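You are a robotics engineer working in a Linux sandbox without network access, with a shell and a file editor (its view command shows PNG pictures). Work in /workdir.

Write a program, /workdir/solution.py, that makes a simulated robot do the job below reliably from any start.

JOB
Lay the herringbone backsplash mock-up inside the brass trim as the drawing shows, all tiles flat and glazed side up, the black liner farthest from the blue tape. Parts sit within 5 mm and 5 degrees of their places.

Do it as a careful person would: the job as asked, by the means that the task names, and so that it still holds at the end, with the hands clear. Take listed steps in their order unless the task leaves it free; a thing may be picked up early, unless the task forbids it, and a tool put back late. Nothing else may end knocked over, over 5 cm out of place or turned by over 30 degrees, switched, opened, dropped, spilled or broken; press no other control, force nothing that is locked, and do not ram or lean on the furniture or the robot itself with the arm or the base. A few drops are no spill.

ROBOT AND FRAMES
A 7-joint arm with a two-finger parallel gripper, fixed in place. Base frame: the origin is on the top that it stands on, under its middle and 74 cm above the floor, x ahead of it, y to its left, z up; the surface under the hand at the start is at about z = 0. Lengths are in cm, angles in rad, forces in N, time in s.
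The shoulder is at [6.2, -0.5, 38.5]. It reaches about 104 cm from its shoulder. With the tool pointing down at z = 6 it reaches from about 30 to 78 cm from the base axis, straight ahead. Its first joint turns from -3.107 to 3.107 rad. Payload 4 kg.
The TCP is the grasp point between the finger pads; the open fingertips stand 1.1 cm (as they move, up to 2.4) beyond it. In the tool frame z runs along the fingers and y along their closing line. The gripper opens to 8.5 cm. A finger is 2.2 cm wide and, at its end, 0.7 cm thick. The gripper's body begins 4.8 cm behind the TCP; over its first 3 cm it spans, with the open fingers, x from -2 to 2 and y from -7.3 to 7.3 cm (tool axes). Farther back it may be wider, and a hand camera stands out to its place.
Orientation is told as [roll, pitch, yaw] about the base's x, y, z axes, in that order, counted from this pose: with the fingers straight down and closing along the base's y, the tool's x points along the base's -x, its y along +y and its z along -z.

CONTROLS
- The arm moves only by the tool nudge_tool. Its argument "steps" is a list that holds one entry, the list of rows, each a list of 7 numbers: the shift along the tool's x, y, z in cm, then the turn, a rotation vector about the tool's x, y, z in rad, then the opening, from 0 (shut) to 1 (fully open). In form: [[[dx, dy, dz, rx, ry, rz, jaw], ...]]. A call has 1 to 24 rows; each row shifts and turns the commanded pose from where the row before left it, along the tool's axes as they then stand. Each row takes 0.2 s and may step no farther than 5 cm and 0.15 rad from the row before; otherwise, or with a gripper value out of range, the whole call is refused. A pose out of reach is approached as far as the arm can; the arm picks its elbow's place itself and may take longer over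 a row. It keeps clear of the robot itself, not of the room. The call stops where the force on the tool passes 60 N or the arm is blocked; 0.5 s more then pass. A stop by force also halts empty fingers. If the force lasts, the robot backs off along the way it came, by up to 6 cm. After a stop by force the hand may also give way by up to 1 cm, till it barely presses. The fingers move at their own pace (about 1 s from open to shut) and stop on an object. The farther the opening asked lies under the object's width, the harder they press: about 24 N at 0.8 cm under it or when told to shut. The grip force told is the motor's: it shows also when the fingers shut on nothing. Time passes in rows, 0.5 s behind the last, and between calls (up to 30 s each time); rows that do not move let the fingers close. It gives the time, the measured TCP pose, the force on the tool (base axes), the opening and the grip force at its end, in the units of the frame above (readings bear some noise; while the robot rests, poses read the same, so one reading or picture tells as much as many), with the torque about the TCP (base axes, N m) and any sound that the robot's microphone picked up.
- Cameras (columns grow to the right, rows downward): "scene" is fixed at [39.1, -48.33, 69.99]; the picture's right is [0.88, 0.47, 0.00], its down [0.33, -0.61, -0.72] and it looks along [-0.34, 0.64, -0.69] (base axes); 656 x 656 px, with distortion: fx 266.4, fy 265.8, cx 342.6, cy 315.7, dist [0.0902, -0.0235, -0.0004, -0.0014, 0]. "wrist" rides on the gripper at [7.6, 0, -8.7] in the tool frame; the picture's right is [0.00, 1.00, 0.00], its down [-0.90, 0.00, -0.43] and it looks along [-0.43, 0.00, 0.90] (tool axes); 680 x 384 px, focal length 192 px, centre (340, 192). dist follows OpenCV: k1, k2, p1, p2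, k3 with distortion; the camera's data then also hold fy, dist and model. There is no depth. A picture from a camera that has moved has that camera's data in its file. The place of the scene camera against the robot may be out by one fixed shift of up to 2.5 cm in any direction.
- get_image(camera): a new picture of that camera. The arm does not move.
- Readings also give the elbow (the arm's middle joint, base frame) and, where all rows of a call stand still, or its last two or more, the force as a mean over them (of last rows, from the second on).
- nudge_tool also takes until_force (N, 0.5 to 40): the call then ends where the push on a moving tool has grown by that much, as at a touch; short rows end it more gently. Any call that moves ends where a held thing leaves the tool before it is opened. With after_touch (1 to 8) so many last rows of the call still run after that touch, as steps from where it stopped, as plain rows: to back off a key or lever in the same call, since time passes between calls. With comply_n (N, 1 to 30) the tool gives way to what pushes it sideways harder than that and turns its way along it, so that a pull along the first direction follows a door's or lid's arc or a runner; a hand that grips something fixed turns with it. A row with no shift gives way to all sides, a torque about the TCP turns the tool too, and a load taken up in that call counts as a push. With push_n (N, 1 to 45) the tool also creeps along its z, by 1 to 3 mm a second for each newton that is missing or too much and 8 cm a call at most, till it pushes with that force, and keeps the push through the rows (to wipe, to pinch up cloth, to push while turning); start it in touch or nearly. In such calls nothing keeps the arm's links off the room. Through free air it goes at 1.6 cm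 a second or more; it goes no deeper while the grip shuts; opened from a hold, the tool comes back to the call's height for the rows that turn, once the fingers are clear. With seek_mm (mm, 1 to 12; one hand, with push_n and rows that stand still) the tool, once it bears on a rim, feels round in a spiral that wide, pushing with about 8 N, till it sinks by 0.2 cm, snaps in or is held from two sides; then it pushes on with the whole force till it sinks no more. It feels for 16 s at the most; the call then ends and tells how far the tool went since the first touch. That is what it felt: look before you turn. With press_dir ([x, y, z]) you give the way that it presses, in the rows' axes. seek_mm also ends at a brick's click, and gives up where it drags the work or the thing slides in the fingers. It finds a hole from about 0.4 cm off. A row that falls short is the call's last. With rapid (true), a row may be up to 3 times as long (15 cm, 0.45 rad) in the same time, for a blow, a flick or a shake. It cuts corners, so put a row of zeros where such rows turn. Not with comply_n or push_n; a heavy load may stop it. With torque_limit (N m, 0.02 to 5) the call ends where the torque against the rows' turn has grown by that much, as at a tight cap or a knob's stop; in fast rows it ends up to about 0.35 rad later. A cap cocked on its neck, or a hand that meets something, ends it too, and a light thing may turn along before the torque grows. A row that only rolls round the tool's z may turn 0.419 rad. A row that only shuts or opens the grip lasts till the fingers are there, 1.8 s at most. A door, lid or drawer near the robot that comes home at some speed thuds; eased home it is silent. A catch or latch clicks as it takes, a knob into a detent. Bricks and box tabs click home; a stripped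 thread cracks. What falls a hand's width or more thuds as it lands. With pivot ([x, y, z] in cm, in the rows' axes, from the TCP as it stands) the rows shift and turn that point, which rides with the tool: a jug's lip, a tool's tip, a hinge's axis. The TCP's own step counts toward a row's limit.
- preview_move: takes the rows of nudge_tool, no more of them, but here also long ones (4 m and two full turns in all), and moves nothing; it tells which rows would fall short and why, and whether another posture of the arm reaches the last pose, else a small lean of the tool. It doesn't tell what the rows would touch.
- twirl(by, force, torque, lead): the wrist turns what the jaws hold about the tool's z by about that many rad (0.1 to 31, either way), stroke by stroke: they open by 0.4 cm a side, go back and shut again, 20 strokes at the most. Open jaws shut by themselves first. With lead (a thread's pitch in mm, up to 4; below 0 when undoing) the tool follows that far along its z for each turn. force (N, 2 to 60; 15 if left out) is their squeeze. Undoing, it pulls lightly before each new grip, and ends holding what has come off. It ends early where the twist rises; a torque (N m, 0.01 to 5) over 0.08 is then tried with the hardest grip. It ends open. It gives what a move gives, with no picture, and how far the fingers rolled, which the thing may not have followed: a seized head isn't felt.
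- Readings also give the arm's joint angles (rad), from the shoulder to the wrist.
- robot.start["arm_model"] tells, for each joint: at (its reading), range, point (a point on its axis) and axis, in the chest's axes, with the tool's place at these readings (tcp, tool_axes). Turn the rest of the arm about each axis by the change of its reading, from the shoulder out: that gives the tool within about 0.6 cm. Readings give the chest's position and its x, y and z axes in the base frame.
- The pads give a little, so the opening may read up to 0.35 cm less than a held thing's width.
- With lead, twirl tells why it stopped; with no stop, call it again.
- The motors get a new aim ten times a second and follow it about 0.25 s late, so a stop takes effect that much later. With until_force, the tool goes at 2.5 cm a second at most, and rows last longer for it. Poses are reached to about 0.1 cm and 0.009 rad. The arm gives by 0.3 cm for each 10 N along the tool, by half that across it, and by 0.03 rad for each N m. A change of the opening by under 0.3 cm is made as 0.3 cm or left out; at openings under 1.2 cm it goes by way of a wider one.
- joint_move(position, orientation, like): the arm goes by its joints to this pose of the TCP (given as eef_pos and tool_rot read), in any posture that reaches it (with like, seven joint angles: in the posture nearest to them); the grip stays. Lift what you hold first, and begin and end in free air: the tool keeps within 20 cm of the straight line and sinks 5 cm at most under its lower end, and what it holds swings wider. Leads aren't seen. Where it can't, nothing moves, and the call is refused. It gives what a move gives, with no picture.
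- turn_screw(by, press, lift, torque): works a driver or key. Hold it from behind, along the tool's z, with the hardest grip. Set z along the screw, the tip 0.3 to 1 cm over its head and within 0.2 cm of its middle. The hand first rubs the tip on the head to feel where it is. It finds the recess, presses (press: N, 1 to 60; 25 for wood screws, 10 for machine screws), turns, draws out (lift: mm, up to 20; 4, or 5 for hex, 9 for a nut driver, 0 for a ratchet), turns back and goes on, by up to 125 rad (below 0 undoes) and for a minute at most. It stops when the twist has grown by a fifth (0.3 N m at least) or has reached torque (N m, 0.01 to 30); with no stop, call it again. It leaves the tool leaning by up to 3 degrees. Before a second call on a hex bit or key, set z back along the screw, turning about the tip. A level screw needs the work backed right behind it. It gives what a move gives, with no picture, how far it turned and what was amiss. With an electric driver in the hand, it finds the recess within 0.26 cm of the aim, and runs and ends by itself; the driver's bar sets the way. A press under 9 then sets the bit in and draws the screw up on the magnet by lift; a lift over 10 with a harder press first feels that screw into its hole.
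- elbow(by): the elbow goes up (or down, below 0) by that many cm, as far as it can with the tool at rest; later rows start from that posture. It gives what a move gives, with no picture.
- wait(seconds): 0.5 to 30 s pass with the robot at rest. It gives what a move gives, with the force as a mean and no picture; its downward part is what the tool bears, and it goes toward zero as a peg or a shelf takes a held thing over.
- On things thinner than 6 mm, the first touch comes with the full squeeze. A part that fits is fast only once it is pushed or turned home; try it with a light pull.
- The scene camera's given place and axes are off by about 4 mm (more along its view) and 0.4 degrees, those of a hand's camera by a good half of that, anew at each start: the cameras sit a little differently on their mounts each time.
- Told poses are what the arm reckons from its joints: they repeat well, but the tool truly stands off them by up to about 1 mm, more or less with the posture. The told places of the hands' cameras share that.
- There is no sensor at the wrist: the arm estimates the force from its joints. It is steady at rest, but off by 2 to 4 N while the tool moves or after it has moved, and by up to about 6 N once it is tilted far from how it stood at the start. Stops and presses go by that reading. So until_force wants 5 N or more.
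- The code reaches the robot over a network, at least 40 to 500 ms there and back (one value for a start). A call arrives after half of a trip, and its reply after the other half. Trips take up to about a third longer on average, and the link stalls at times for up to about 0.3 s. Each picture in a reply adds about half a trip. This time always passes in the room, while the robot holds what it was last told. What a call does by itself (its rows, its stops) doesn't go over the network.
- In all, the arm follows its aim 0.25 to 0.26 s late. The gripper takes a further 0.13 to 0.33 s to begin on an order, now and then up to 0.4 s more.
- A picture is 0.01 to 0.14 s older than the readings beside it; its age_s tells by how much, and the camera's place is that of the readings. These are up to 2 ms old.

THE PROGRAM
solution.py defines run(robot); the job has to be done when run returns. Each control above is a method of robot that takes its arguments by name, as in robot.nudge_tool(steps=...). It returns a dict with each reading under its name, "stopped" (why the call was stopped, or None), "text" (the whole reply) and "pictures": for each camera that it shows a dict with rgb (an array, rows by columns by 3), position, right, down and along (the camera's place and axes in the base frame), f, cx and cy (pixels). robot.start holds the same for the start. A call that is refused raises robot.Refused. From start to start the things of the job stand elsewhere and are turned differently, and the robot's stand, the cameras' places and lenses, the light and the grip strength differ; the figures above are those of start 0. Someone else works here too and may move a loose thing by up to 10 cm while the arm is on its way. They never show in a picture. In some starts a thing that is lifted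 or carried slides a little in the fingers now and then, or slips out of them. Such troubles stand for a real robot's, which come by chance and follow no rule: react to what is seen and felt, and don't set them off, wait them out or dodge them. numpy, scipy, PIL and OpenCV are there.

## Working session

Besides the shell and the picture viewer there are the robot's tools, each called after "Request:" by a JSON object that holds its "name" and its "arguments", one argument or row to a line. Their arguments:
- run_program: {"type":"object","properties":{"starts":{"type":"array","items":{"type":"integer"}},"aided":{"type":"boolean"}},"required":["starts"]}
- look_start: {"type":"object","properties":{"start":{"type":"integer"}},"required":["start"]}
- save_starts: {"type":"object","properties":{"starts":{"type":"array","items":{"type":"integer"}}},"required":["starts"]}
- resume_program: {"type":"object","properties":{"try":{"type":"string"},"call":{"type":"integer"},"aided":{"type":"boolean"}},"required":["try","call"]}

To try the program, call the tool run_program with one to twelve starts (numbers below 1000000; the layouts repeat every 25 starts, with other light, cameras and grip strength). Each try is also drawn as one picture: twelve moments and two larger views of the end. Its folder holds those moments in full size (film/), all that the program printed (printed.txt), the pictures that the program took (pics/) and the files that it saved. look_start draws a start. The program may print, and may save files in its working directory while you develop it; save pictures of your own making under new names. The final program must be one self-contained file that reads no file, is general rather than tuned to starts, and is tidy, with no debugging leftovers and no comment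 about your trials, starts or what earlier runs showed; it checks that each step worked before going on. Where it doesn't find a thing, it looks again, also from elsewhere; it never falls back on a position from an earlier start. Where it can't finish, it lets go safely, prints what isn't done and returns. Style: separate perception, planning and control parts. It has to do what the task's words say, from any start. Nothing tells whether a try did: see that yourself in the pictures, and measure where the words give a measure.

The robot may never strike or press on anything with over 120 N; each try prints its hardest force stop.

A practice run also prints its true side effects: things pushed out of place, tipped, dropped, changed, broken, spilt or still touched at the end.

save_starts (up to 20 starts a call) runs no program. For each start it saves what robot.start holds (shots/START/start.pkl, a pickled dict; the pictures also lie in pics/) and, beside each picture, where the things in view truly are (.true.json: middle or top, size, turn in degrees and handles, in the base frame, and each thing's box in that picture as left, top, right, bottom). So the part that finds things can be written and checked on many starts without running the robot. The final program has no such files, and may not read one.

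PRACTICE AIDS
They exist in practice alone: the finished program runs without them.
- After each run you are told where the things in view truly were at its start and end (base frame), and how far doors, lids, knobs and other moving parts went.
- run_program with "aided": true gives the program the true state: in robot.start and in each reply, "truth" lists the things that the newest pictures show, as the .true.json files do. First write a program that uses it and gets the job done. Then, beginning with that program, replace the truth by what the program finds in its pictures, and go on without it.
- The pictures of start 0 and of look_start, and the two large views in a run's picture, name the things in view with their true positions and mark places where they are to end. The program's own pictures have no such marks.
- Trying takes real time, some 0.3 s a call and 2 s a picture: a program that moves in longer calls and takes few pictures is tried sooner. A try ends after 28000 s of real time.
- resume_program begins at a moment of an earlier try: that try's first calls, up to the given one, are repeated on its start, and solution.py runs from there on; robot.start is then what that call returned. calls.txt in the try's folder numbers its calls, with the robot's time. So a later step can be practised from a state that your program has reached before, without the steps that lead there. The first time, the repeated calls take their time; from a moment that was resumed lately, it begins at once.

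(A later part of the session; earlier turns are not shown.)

```bash
cd /workdir && wc -l src/* && cat src/a_head.py src/b_view.py
```

```text
  177 src/a_head.py
  145 src/b_view.py
  157 src/c_fit.py
  163 src/d_things.py
  397 src/e_plan.py
  490 src/f_ctrl.py
   73 src/z_debug.py
 1602 total
"""Lays the herringbone mock-up shown on the easel inside the brass trim.

Perception finds the board, the drawing and the loose parts in wrist pictures. Planning
chooses the laying order, the grips and the paths. Control moves the arm and checks each step.
Lengths are in cm, angles in rad; poses are 4 x 4 matrices in the base frame.
"""
import copy
import itertools
from dataclasses import dataclass

import cv2
import numpy as np
from scipy.spatial.transform import Rotation

# Parts: length, width, height. A part's pose sits in the middle of its top, x along its length.
SIZES = {"long": (10.3, 5.1, 1.2), "square": (5.1, 5.1, 1.2), "liner": (25.9, 1.6, 2.0)}
STOCK = {("long", "green"): 4, ("long", "white"): 4, ("square", "green"): 2,
         ("square", "white"): 2, ("liner", "black"): 1}
BEVEL = 0.06     # the visible outline lies this far inside
GLAZE = {"white": 0.75, "green": 0.3}     # how far the glaze shows down a tile's sides

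# Board: its pose sits in the middle of its top, x to the right and y away from the blue tape.
BOARD_HALF = np.array([15.25, 13.5])
BOARD_TOP = 1.28
FIELD_HALF = np.array([13.05, 11.3])
TRIM_WIDTH = 0.6
TRIM_HEIGHT = 0.6
COLUMNS, ROWS, CELL = 5, 4, 5.2

# Drawing: its pose sits in the middle of the ochre frame, x to the right and y up the sheet.
FRAME_HALF = np.array([14.6, 12.75])
FRAME_HEIGHT = 14.45
SHEET_TILT = np.radians(60)
DRAWN_CELL, DRAWN_BOTTOM = 5.62, -12.15
EASEL = (-26.8, -8.4, 0.0), (15.4, 11.1, 26.6)

# Robot.
SHOULDER = np.array([6.0, 0.0, 38.5])
UPPER_ARM, FOREARM, HAND = 42.08, 31.43, 30.95
FULL_OPENING = 8.5
CAMERA = np.array([[0, -0.9027, -0.4303, 7.59], [1, 0, 0, 0], [0, -0.4303, 0.9027, -8.79], [0, 0, 0, 1]])
STAND = [((-9.0, -12.7, 7.0), (12.5, 22.0, 10.0)),
         ((-10.0, -10.0, 0.0), (11.0, 10.0, 7.0)),
         ((1.0, -5.0, 10.0), (11.0, 5.0, 44.0)),
         ((-9.0, 14.0, 10.0), (-3.0, 20.0, 90.0))]


# ----------------------------------------------------------------------------- geometry

def wrap(angle, period=2 * np.pi):
    return (angle + period / 2) % period - period / 2


def pose(position=(0, 0, 0), yaw=0.0, pitch=0.0, roll=0.0):
    T = np.eye(4)
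    T[:3, :3] = Rotation.from_euler("xyz", [roll, pitch, yaw]).as_matrix()
    T[:3, 3] = position
    return T


def motion(vector):
    """The pose for a shift and a rotation vector."""
    T = pose(vector[:3])
    T[:3, :3] = Rotation.from_rotvec(vector[3:]).as_matrix()
    return T


def vector_of(T):
    return np.r_[T[:3, 3], Rotation.from_matrix(T[:3, :3]).as_rotvec()]


def between(A, B):
    """B as seen from A."""
    return np.linalg.inv(A) @ B


def is_near(A, B, distance, angle):
    change = vector_of(between(A, B))
    return np.linalg.norm(change[:3]) < distance and np.linalg.norm(change[3:]) < angle


def apply(T, points):
    return np.asarray(points, float) @ T[:3, :3].T + T[:3, 3]


def local(T, points):
    return (np.asarray(points, float) - T[:3, 3]) @ T[:3, :3]


def raised(T, height):
    return pose((0, 0, height)) @ T


def yaw_of(T):
    return np.arctan2(T[1, 0], T[0, 0])


def polar(point):
    """Radius and azimuth about the arm's first joint."""
    x, y = point[:2] - SHOULDER[:2]
    return np.hypot(x, y), np.arctan2(y, x)


def around(radius, azimuth, z):
    return np.r_[SHOULDER[:2] + radius * np.array([np.cos(azimuth), np.sin(azimuth)]), z]


def box_points(low, high, step):
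    axes = [np.linspace(a, b, int(np.ceil((b - a) / step)) + 1) for a, b in zip(low, high)]
    return np.stack(np.meshgrid(*axes), -1).reshape(-1, 3)


def rectangle(half, z=0.0):
    return np.array([(-1, 1, 1), (1, 1, 1), (1, -1, 1), (-1, -1, 1)]) * (half[0], half[1], z)


def box_distance(points, low, high):
    """Distance of points from a box, below zero inside it."""
    out = np.maximum(np.subtract(low, points), np.subtract(points, high))
    return np.linalg.norm(np.maximum(out, 0), axis=-1) + np.minimum(out.max(-1), 0)


def fingertip(opening):
    """How far the fingertips stand beyond the TCP."""
    return float(np.interp(opening, [1.7, 3.5, 5.1, 6.4, 8.5], [2.4, 2.3, 2.07, 1.8, 1.1]))


def gripper_pieces(opening):
    """Corner points of the convex pieces of fingers, linkage and palm in the tool frame."""
    def slab(half_x, y0, y1, z):
        return [(x, y, z) for x in (-half_x, half_x) for y in (y0, y1)]

    z, y = fingertip(opening), opening / 2
    side = [slab(1.1, y, y + 0.7, z) + slab(1.1, y, y + 1.3, z - 3.8),
            slab(1.4, y, y + 1.5, z - 3.8) + slab(1.9, y - 0.3, y + 1.5, z - 4.6) + slab(1.4, y, y + 3, z - 5.2),
            slab(1.9, y - 0.3, y + 3, z - 5.2) + slab(1.9, 0.6, 5.5, -8.5)]
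    palm = slab(2, -3, 3, -5) + slab(3.7, -4, 4, -8.3)
    return [np.array(piece) * (1, sign, 1) for piece in side for sign in (-1, 1)] + [np.array(palm)]


@dataclass(eq=False)
class Part:
    kind: str
    colour: str
    pose: np.ndarray
    lost: bool = False      # whether it is only known to be somewhere near pose

    @property
    def box(self):
        length, width, height = SIZES[self.kind]
        return (-length / 2, -width / 2, -height), (length / 2, width / 2, 0.0)

    @property
    def turns(self):
        """The turns about its upright that leave it looking the same."""
        return [pose(yaw=yaw) for yaw in np.arange(0, 6, np.pi / 2 if self.kind == "square" else np.pi)]

    def points(self, step=30.0):
        return apply(self.pose, box_points(*self.box, step))

    @property
    def top(self):
        return self.points()[:, 2].max()

    def distance(self, points):
        """Distance of points from its footprint, below zero inside."""
        return box_distance(local(self.pose, points)[..., :2], *np.array(self.box)[:, :2])

    def at(self, T):
        return Part(self.kind, self.colour, T)

    def flat_on(self, floor):
        return self.at(pose((*self.pose[:2, 3], floor + SIZES[self.kind][2]), yaw_of(self.pose)))

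    def turned_like(self, T):
        """Its pose, turned so as to point most nearly the way that T does."""
        return max((self.pose @ turn for turn in self.turns), key=lambda option: option[:3, 0] @ T[:3, 0])


# ----------------------------------------------------------------------------- perception

class View:
    """A wrist picture with its camera's pose and a mask of what is not hidden."""

    def __init__(self, picture, opening, mount=np.eye(4), screens=()):
        self.rgb = picture["rgb"].astype(np.float32)
        self.focal = picture["f"]
        self.centre = np.array([picture["cx"], picture["cy"]]) - 0.5
        self.told = pose(picture["position"])
        axes = np.array([picture["right"], picture["down"], picture["along"]]).T
        self.told[:3, :3] = Rotation.from_matrix(axes).as_matrix()
        self.tool = self.told @ np.linalg.inv(CAMERA)
        self.opening = opening
        self.calibrate(mount, screens)

    def calibrate(self, mount, screens=()):
        """Applies the camera's mounting error and masks the gripper, the stand and the screens."""
        self.camera = self.told @ mount
        self.hidden = np.zeros(self.rgb.shape[:2], np.uint8)
        for piece in gripper_pieces(self.opening):
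            self.hide(apply(self.tool, piece), 5)
        for points in [box_points(low, high, 4) for low, high in STAND] + list(screens):
            self.hide(points, 2)

    def hide(self, points, margin):
        points = points[local(self.camera, points)[:, 2] > 1]
        if len(points):
            hull = cv2.convexHull(self.project(points).round().astype(np.int32))
            cv2.fillConvexPoly(self.hidden, hull, 1)
            cv2.polylines(self.hidden, [hull], True, 1, 2 * margin)

    def without(self, parts):
        """The same view with these parts masked."""
        other = copy.copy(self)
        other.hidden = self.hidden.copy()
        for part in parts:
            other.hide(part.points(3), 1)
        return other

    def blind_to(self, outlines):
        """The same view with these outlines masked."""
        other = copy.copy(self)
        other.hidden = self.hidden.copy()
        for outline in outlines:
            if local(self.camera, outline)[:, 2].min() > 1:
                cv2.polylines(other.hidden, [self.project(outline).round().astype(np.int32)], True, 1, 2)
        return other

    def project(self, points, camera=None):
        seen = local(self.camera if camera is None else camera, points)
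        return seen[..., :2] / np.maximum(seen[..., 2:], 0.01) * self.focal + self.centre

    def sees(self, pixels):
        height, width = self.hidden.shape
        column = np.clip(pixels[..., 0], 0, width - 1).round().astype(int)
        row = np.clip(pixels[..., 1], 0, height - 1).round().astype(int)
        inside = (column > 2) & (column < width - 3) & (row > 2) & (row < height - 3)
        return inside & (self.hidden[row, column] == 0)

    def sample(self, pixels):
        maps = np.clip(pixels, -9, 9999).astype(np.float32).reshape(-1, pixels.shape[-2], 2)
        colours = cv2.remap(self.rgb, maps, None, cv2.INTER_CUBIC, borderMode=cv2.BORDER_REPLICATE)
        return np.maximum(colours, 0).reshape(*pixels.shape[:-1], 3)

    def colours(self, points):
        """Colours at these points, NaN where hidden or seen at a grazing angle."""
        pixels = self.project(points)
        rays = self.camera[:3, 3] - points
        steep = rays[..., 2] > 0.5 * np.linalg.norm(rays, axis=-1)
        return np.where((steep & self.sees(pixels))[..., None], self.sample(pixels), np.nan)


def tones(rgb):
    """Warmth, greenness and lightness, on a logarithmic scale so that exposure drops out."""
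    red, green, blue = np.moveaxis(np.log(rgb + 20), -1, 0)
    return np.stack([red - blue, green - red, (red + green + blue) / 3], -1)


def median_colours(views, points):
    """The median colour of points over all views that see them, NaN where none does."""
    stack = np.sort([view.colours(points) for view in views], axis=0)
    count = np.isfinite(stack).sum(0, keepdims=True)
    middle = [np.take_along_axis(stack, np.maximum(index, 0), 0)[0] for index in ((count - 1) // 2, count // 2)]
    return (middle[0] + middle[1]) / 2


def against_wood(across, along):
    """Contrast of a thing on the table, from the steps in tone across and along its edge."""
    colour = across[..., 0] - across[..., 1] - along[..., 0] - along[..., 1]
    return np.maximum(colour, 0) + 0.3 * np.maximum(np.abs(across[..., 2]) - along[..., 2], 0)


def against_anything(across, along):
    return np.maximum(np.abs(across) - along, 0).sum(-1)


def find_rectangles(views, centre, half, z, shapes, cell=0.3, contrast=against_wood):
    """Searches a top view for rectangles of the given sizes that stand out on all sides.

    Returns (score, name, pose), best first. A score of 1 is a clear outline all round.
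    """
    count = 2 * int(half / cell) + 1
    offsets = (np.arange(count) - count // 2) * cell
    x, y = np.meshgrid(centre[0] + offsets, centre[1] + offsets)
    top = tones(median_colours(views, np.stack([x, y, np.full_like(x, z)], -1))).astype(np.float32)
    middle, size = (count // 2, count // 2), (count, count)
    best = {name: (np.zeros(size, np.float32), np.zeros(size)) for name in shapes}
    for degrees in range(0, 180, 3):
        turn = cv2.getRotationMatrix2D(middle, degrees, 1)
        turned = cv2.warpAffine(top, turn, size, borderValue=(np.nan,) * 3)
        edges = edge_maps(turned, contrast)
        for name, shape in shapes.items():
            score = cv2.warpAffine(outline_score(edges, np.array(shape) / 2, cell), turn, size,
                                   flags=cv2.INTER_LINEAR | cv2.WARP_INVERSE_MAP)
            scores, angles = best[name]
            angles[score > scores] = np.radians(degrees)
            np.maximum(scores, score, out=scores)
    found = []
    for name, (scores, angles) in best.items():
        peaks = (scores > 0.42) & (scores == cv2.dilate(scores, np.ones((9, 9), np.uint8)))
        found += [(float(scores[i, j]), name, pose((x[i, j], y[i, j], z), angles[i, j])) for i, j in np.argwhere(peaks)]
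    return sorted(found, key=lambda item: -item[0])


def edge_maps(top, contrast):
    """For each outward direction, how much each pixel looks like the edge of a thing."""
    steps = [np.roll(top, -2, 1 - axis) - np.roll(top, 2, 1 - axis) for axis in (0, 1)]
    return {(axis, sign): np.nan_to_num(np.tanh(contrast(sign * steps[axis], np.abs(steps[1 - axis])) / 0.2), nan=0.4)
            for axis, sign in itertools.product((0, 1), (1, -1))}


def outline_score(edges, half, cell):
    """Halfway between the mean and the weakest of the 5 cm stretches of a rectangle's outline."""
    stretches = []
    for (axis, sign), strength in edges.items():
        count = max(1, round(half[1 - axis] / 2.5))
        length = 2 * half[1 - axis] / count
        strength = cv2.blur(strength, (1, 2 * int(0.4 * length / cell) + 1)[::1 - 2 * axis])
        for along in (np.arange(count) + 0.5) * length - half[1 - axis]:
            shift = np.round(np.array([sign * half[axis], along])[::1 - 2 * axis] / cell).astype(int)
            stretches.append(np.roll(strength, -shift, (1, 0)))
    return (sum(stretches) / len(stretches) + np.minimum.reduce(stretches)) / 2
```

```bash
cd /workdir && cat src/f_ctrl.py
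```

```text
# ----------------------------------------------------------------------------- control

SURVEY_HEIGHT = 38.0
TRAVEL_HEIGHT = 9.5
FIRST_STATIONS = [(33, 1.05, 0), (45, 1.05, 0.35), (45, 0, 0.35), (33, 0, 0), (33, -1.05, 0), (45, -1.05, 0.35)]
OTHER_STATIONS = [(36, 1.7, 0.1), (58, 1.3, 0), (58, 0.55, 0.1), (58, -0.5, 0.1), (56, -1.2, 0), (36, -1.8, 0.1)]


class Unfinished(Exception):
    """The job cannot go on."""


class Setback(Exception):
    """A step did not work and is worth another try after a fresh look."""


class Arm:
    """Moves the tool to poses in the base frame. Keeps track of the pose last commanded (aim),
    of the part in the fingers (load) and of that part's pose in the tool frame (held)."""

    def __init__(self, robot):
        self.robot, self.reading = robot, robot.start
        self.aim = self.measured
        self.jaw = min(1.0, self.opening / FULL_OPENING)
        self.load = self.held = None

    @property
    def measured(self):
        return pose(self.reading["eef_pos"], *self.reading["tool_rot"][::-1]) @ np.diag([-1.0, 1, -1, 1])

    @property
    def opening(self):
        return self.reading["opening"]

    def grips(self, part):
        return abs(self.opening - SIZES[part.kind][1] + 0.1) < 0.35

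    def holding_at(self, target):
        """The tool's pose that puts the load at target."""
        return target @ np.linalg.inv(self.held)

    def arrived(self, goal):
        """Takes in the reading after a move and tells whether the tool got to goal."""
        there = not self.reading["stopped"] and is_near(goal, self.measured, 0.5, 0.04)
        self.aim = goal if there else self.measured
        if self.load:
            self.load.pose = self.aim @ self.held
            if not self.grips(self.load):
                self.load.lost, self.load = True, None
                raise Setback("a part slipped out of the fingers")
        return there

    def follow(self, poses, step=4.0, opening=None, **options):
        """Goes through the poses in straight lines; returns whether the last one was reached."""
        if opening is not None:
            self.jaw = min(1.0, opening / FULL_OPENING)
        path = [self.aim]
        for goal in poses:
            start, change = path[-1], vector_of(between(path[-1], goal))
            count = int(max(np.linalg.norm(change[:3]) / step, np.linalg.norm(change[3:]) / 0.14)) + 1
            path += [start @ motion(change * (index + 1) / count) for index in range(count)]
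        for first in range(0, len(path) - 1, 24):
            stretch = path[first:first + 25]
            rows = [[*map(float, vector_of(between(a, b))), float(self.jaw)] for a, b in zip(stretch, stretch[1:])]
            self.reading = self.robot.nudge_tool(steps=[rows], **options)
            if not self.arrived(stretch[-1]):
                return False
        return True

    def set_opening(self, opening):
        self.follow([self.aim], opening=opening)

    def swing(self, goal):
        """Goes to a pose in free air by the joints, which keeps the elbow up and the wrist untwisted."""
        angles = Rotation.from_matrix(goal[:3, :3] @ np.diag([-1.0, 1, -1])).as_euler("xyz")
        try:
            self.reading = self.robot.joint_move(position=goal[:3, 3].tolist(), orientation=angles.tolist(),
                                                 like=[float(angle) for angle in upright_posture(goal)])
        except self.robot.Refused:
            return False
        return self.arrived(goal)

    def travel(self, world, goal, opening=None):
        """Goes to goal over everything that lies on the table."""
        height, load = TRAVEL_HEIGHT, np.zeros((0, 3))
        if self.load:
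            load = self.load.at(self.held).points(3)
            tops = [part.top for part in world.without(self.load).parts]
            height = max(tops + [world.board[2, 3] + TRIM_HEIGHT]) + 2.2 + load[:, 2].max()
        up, *arcs, down = plan_route(world, self.aim, goal, height, max(opening or 0, self.opening), load)
        self.follow(up, opening=opening)
        for leg in arcs:
            if not (is_near(self.aim, leg[-1], 0.1, 0.01) or self.swing(leg[-1]) or self.follow(leg)):
                raise Setback("the arm did not get through")
        if not (is_near(self.aim, goal, 0.02, 0.002) or self.follow(down)):
            raise Setback("the arm did not get there")

    def picture(self):
        return self.robot.get_image(camera="wrist")["pictures"]["wrist"]


class Scout:
    """Takes the wrist camera round and keeps the world up to date."""

    def __init__(self, arm):
        self.arm = arm
        self.mount, self.screens = np.eye(4), []
        self.world = self.grey = None

    def look(self):
        view = View(self.arm.picture(), self.arm.opening, self.mount, self.screens)
        if not is_near(self.arm.aim, view.tool, 0.13, 0.011):
            self.arm.aim = view.tool
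        return view

    def look_from(self, tool):
        self.arm.travel(self.world, tool, FULL_OPENING)
        return self.look()

    def look_from_above(self, stations):
        """Views from high up, at stations given as radius, azimuth and lean."""
        arm = self.arm
        if polar(arm.aim[:3, 3])[1] < 0:
            stations = stations[::-1]
        tools = [tool_pose(around(radius, azimuth, SURVEY_HEIGHT), azimuth, lean) for radius, azimuth, lean in stations]
        if self.world:
            return [self.look_from(tool) for tool in tools]
        arm.follow([raised(arm.aim, max(SURVEY_HEIGHT + 1 - arm.aim[2, 3], 0))], opening=FULL_OPENING)
        return [self.look() for tool in tools if arm.swing(tool)]

    def look_at_board(self, turns=(1.5, -1.5)):
        """Close views of the board from several sides."""
        radius, azimuth = polar(self.world.board[:3, 3])
        return [self.look_from(tool_pose(around(max(radius, 28), azimuth, 17), azimuth + turn)) for turn in turns]

    def survey(self):
        """Finds the board, the drawing and the parts, and calibrates the camera on the trim."""
        views = self.look_from_above(FIRST_STATIONS)
        board = find_board(views)
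        if board is None:
            views += self.look_from_above(OTHER_STATIONS)
            board = find_board(views)
        if board is None:
            raise Unfinished("the board was not found")
        board, self.mount, _ = calibrate(views, board)
        sheet, pattern = self.read_drawing(board, views)
        self.screens = [easel_points(sheet)]
        self.world = world = World(board, sheet, pattern)
        views += self.look_at_board()
        world.board, self.mount, support = calibrate(views, board)
        if support < 0.6:
            raise Unfinished("the trim could not be measured")
        for view in views:
            view.calibrate(self.mount, self.screens)
        self.grey = board_grey(views, world.board)
        self.take_stock(views)
        world.on_top = np.vstack([world.on_top] + [part.points() for part in world.parts])
        return world

    def read_drawing(self, board, views):
        """Looks beyond the board from where a person would stand, then further round."""
        for turn, (y, lean) in itertools.product((0, 0.6, -0.6, 1.3, -1.3), ((2, 0.7), (8, 0.6), (15, 0.5))):
            spot = apply(board @ pose(yaw=turn), (0, y, SURVEY_HEIGHT))
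            tool = tool_pose(spot, yaw_of(board) + np.pi / 2 + turn, lean)
            if in_reach(tool) and self.arm.swing(tool):
                views.append(self.look())
                found = find_drawing(views[-1])
                if found:
                    return found
        raise Unfinished("the drawing could not be read")

    def on_table(self, part):
        return self.world.off_board(part.pose[:3, 3]) > 0 and self.world.clearance(part.pose[None, :3, 3]) > 0

    def take_stock(self, views):
        """Lists the parts that are still to be laid, looking again from elsewhere if some are missing."""
        world = self.world
        for again in (False, True):
            views = views + (self.look_from_above(OTHER_STATIONS) if again else [])
            open_slots = [slot for slot in world.slots if not slot.part]
            world.parts = [slot.part for slot in world.slots if slot.part]
            for part in find_parts(views, (20, 0), 80, self.grey, self.on_table):
                slot = next((slot for slot in open_slots if slot.takes(part)), None)
                if slot:
                    open_slots.remove(slot)
                    world.parts.append(part)
            if not open_slots:
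                return

    def refresh(self, view, centre, half):
        """Updates the loose parts round centre; returns those that were seen."""
        found, seen = find_parts([view], centre, half, self.grey, self.on_table), []
        for reach in (2.5, 16):
            for new in list(found):
                known = [(np.linalg.norm(part.pose[:2, 3] - new.pose[:2, 3]), part) for part in self.world.loose
                         if part.kind == new.kind and part not in seen and (reach < 5 or part.colour == new.colour)]
                distance, part = min(known, key=lambda option: option[0], default=(np.inf, None))
                if distance < reach:
                    part.pose = new.pose
                    seen.append(part)
                    found.remove(new)
        return seen

    def on_board(self, view):
        """The view with its camera moved so that the trim appears where the world has it."""
        board = self.world.board
        view.camera = board @ between(register(view, board, self.world.parts), view.camera)
        return view

    def fit(self, views, part):
        """Corrects the pose of a part that may lie askew; returns how well the pictures bear it out."""
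        others = self.world.without(part)
        part.pose, support = fit_anyhow(views, part, others.parts)
        floor = others.floor(part.points(1), -0.4)
        if np.ptp(floor) < 0.2 and self.world.riding_side(part) is None:
            part.pose, support = fit_part(views, part.flat_on(floor.max()), (0.3, 0.3, 0, 0, 0, 0.03), (4, 2), others.parts)
        return support

    def measure(self, part):
        """Looks at a part on the board from two sides."""
        views = [self.on_board(self.look_from(tool)) for tool in plan_views(self.world, part, self.arm.aim)]
        if not views or self.fit(views, part) < 0.35:
            part.lost = True
            raise Setback("a part is not where it was put")

    def inspect(self):
        """Looks at everything that has been laid; slots whose parts do not lie right count as not settled."""
        views = [self.on_board(view) for view in self.look_at_board((2.2, 0.75, -0.75, -2.2))]
        for slot in self.world.slots:
            if slot.part:
                known = slot.part.pose
                if self.fit(views, slot.part) < 0.35:
                    slot.part.pose, slot.settled = known, False
                else:
                    slot.settled = self.world.lies_right(slot)

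    def locate(self, part):
        """Finds a lost part: near where it was, then on the board, and at last anywhere on the table."""
        world = self.world
        for centre, height in ((part.pose, 5), (part.pose, 15), (world.board, 12)):
            guess = part.at(centre).flat_on(0)
            views = [self.look_from(raised(tool, height)) for tool in plan_views(world, guess, self.arm.aim)]
            found = find_stray(views, guess, world.without(part).parts, world.board, self.grey) if views else None
            if found is not None:
                part.pose, part.lost = found, False
                self.fit(views, part)
                return True
        self.take_stock(self.look_from_above(FIRST_STATIONS))
        return False

    def confirm(self, part, view):
        """Corrects the pose of a part that is about to be gripped, or reports that it has gone."""
        seen, support = fit_part([view], part, (0.4, 0.3, 0, 0, 0, 0.04), (8, 4, 2), self.world.without(part).parts)
        if support < 0.2:
            part.lost = True
            raise Setback("a part has been moved")
        part.pose = seen

    def take_up(self, part):
        """Measures how a part lies in the fingers that have just closed on it and centred it."""
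        view = self.look()
        held = between(view.tool, part.turned_like(view.tool))
        centred = pose((held[0, 3], 0, held[2, 3]), 0, -np.arcsin(held[2, 0]), np.pi)
        part.pose, _ = fit_part([view], part.at(view.tool @ centred), (0.2, 0.05, 0, 0, 0, 0.005), (5, 3, 2))
        self.arm.load, self.arm.held = part, between(view.tool, part.pose)

    def check_load(self):
        """Looks whether the held part has slid in the fingers; returns the board's pose in that view."""
        arm, view = self.arm, self.look()
        part = arm.load
        part.pose = view.tool @ arm.held
        seen, support = fit_part([view], part, (0.5, 0.02, 0.15, 0.005, 0.06, 0.004), (12, 6, 3, 2))
        before, after = (view.project(apply(T, rectangle(part.box[1]))) for T in (part.pose, seen))
        if np.abs(after - before).max() > 2.5 and support > 0.3:
            part.pose, arm.held = seen, between(view.tool, seen)
        return register(view, self.world.board, self.world.parts)


class Tiler:
    """Does the job step by step and checks each step by sight or touch."""

    def __init__(self, robot):
        self.arm = Arm(robot)
        self.scout = Scout(self.arm)
        self.world = None
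        self.inspected = True

    def feel_board(self):
        """Touches the board with closed fingers to learn its height."""
        arm, board = self.arm, self.world.board
        radius, azimuth = polar(board[:3, 3])
        touch = tool_pose(around(max(radius, 27), azimuth, board[2, 3] + fingertip(0)), azimuth)
        arm.travel(self.world, raised(touch, 0.5), 0)
        if not arm.follow([raised(touch, -0.6)], step=0.08, until_force=6):
            felt = self.scout.look().tool[2, 3] - fingertip(0)
            board[2, 3] = np.clip(felt, BOARD_TOP - 0.15, BOARD_TOP + 0.15)

    def shove(self, part, shove):
        arm, (start, *onward) = self.arm, shove.path
        arm.travel(self.world, raised(start, 2.5), shove.opening)
        if not arm.follow([start], until_force=9):
            part.lost = True
            raise Setback("the fingers met something")
        arm.follow(onward, step=0.5, until_force=16)
        direction = shove.way / np.linalg.norm(shove.way)
        short = max((onward[-1] - arm.aim)[:3, 3] @ direction, 0)
        part.pose = pose(shove.way - short * direction) @ part.pose
        away = pose(-0.4 * direction) @ arm.aim
        arm.follow([away, away, backed_off(away, 6)])

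    def approach(self, part):
        """Brings the open fingers over a part, pushing it free first if need be; returns the grip."""
        arm, scout, world = self.arm, self.scout, self.world
        for _ in range(4):
            grip = plan_grip(world, part)
            if grip is None:
                if not scout.locate(part):
                    break
                freeing = None if plan_grip(world, part) else plan_freeing(world, part)
                if freeing:
                    self.shove(part, freeing)
                continue
            arm.travel(world, backed_off(grip.tool, 7), grip.opening)
            view = scout.look()
            if part not in scout.refresh(view, part.pose[:2, 3], 22):
                scout.confirm(part, view)
            better = plan_grip(world, part)
            if better and is_near(grip.tool, better.tool, 3, 0.3):
                return better
        raise Setback("a part cannot be gripped")

    def pick(self, part):
        """Takes a part; returns whether it can be laid from this grip."""
        arm, scout = self.arm, self.scout
        grip = self.approach(part)
        on_part = between(part.pose, grip.tool)
        arm.follow([backed_off(grip.tool, 6), backed_off(grip.tool, 2)], opening=grip.opening)
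        scout.confirm(part, scout.look())
        if not arm.follow([part.pose @ on_part], until_force=9):
            part.lost = True
            raise Setback("the fingers met something")
        scout.confirm(part, scout.look())
        arm.set_opening(max(SIZES[part.kind][1] - 1.5, 0))
        if not arm.grips(part):
            arm.set_opening(grip.opening)
            part.lost = True
            raise Setback("the grip missed")
        scout.take_up(part)
        return grip.final

    def let_go(self):
        arm = self.arm
        arm.load = None
        arm.set_opening(arm.opening + 0.8)
        arm.follow([backed_off(arm.aim, 2), backed_off(arm.aim, 6)])

    def set_aside(self):
        """Puts the held part down on a free spot of the table."""
        arm, part = self.arm, self.arm.load
        target = plan_rest(self.world, part, arm.held, arm.aim)
        if target is None:
            raise Unfinished("there is no room to set a part down")
        arm.travel(self.world, arm.holding_at(raised(target, 2)))
        self.scout.check_load()
        arm.follow([arm.holding_at(raised(target, 0.05))], until_force=8)
        self.let_go()
        part.pose = target

    def lay(self, slot):
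        """Brings the held part to its slot, or as near to it as the arm reaches."""
        arm, world, part = self.arm, self.world, self.arm.load
        place = plan_put_down(world, slot, part, arm.held)
        if place is None:
            raise Setback("the slot is out of reach with this grip")
        arm.travel(world, arm.holding_at(world.board @ plan_descent(world, part, arm.held, place)[0]))
        board = self.scout.check_load()
        over, beside, _, _ = plan_descent(world, part, arm.held, place)
        if not arm.follow([arm.holding_at(board @ step) for step in (over, beside)], step=0.5, until_force=10):
            raise Setback("something is in the way on the board")
        board = self.scout.check_load()
        _, _, across, down = plan_descent(world, part, arm.held, place)
        arm.follow([arm.holding_at(board @ step) for step in across for _ in range(2)], step=0.3, until_force=15)
        arm.follow([arm.holding_at(board @ down)], step=0.2, until_force=10)
        self.let_go()
        slot.part, part.pose = part, world.board @ place

    def settle(self, slot):
        """Measures the part in a slot and pushes it home. One that stays askew is taken up again."""
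        world, part = self.world, slot.part
        self.scout.measure(part)
        for attempt in range(4):
            shove = None if attempt > 1 and world.lies_right(slot) else plan_correction(world, slot)
            if shove is None:
                break
            self.shove(part, shove)
            self.scout.measure(part)
        if not world.lies_right(slot) and plan_grip(world, part):
            slot.part = None
            raise Setback("a part does not go home")
        slot.settled = True

    def find_again(self, part):
        """Finds a lost part, and counts it as laid if it lies by the next open slot."""
        world = self.world
        for slot in world.slots:
            if slot.part is part:
                slot.part, slot.settled = None, False
        slot = next(slot for slot in world.slots if not slot.part)
        if self.scout.locate(part) and slot.takes(part) and world.lies_near(slot, part):
            slot.part = part

    def fetch(self, slot):
        """Lays the loose part that is easiest to bring to a slot, or sets it down for a better grip."""
        def effort(part):
            grip = plan_grip(world, part)
            return grip is None, not (grip and grip.final), np.linalg.norm(part.pose[:2, 3] - world.board[:2, 3])

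        world = self.world
        parts = [part for part in world.loose if slot.takes(part)]
        if not parts:
            self.scout.take_stock(self.scout.look_from_above(FIRST_STATIONS))
            raise Setback("a part is missing")
        if self.pick(min(parts, key=effort)):
            self.lay(slot)

    def next_step(self):
        """Does what is most pressing; returns whether the job is done."""
        world = self.world
        lost = [part for part in world.parts if part.lost]
        astray = [part for part in world.loose if world.off_board(part.points(1)).min() < -0.3]
        slot = next((slot for slot in world.slots if not slot.settled), None)
        if self.arm.load:
            self.set_aside()
        elif lost:
            self.find_again(lost[0])
        elif astray:
            self.pick(max(astray, key=lambda part: part.top))
        elif not self.inspected:
            self.scout.inspect()
            self.inspected = True
        elif slot is None:
            return True
        elif slot.part:
            self.settle(slot)
            self.inspected = not all(slot.settled for slot in world.slots)
        else:
            self.fetch(slot)
        return False

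    def run(self):
        self.world = self.scout.survey()
        self.feel_board()
        setbacks = 0
        for _ in range(120):
            try:
                if self.next_step():
                    return
            except Setback as setback:
                setbacks += 1
                if setbacks > 6:
                    raise Unfinished(str(setback))
                if self.world.off_board(self.arm.aim[:3, 3]) < 3:
                    self.inspected = False
        raise Unfinished("the parts do not stay in their places")

    def leave(self):
        """Sets down what is in the fingers and takes the hand away, up from the work."""
        arm = self.arm
        if arm.load:
            try:
                self.set_aside()
            except (Setback, Unfinished):
                if arm.load:
                    arm.follow([raised(arm.aim, SIZES[arm.load.kind][2] - arm.load.top)], until_force=8)
                    self.let_go()
        arm.follow([backed_off(arm.aim, 3), raised(backed_off(arm.aim, 3), max(22 - arm.aim[2, 3], 0))])


def run(robot):
    tiler = Tiler(robot)
    try:
        tiler.run()
    except (Unfinished, Setback) as trouble:
        print(f"Not finished: {trouble}.")
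        for slot in tiler.world.slots if tiler.world else []:
            if not slot.settled:
                pass
    tiler.leave()
```

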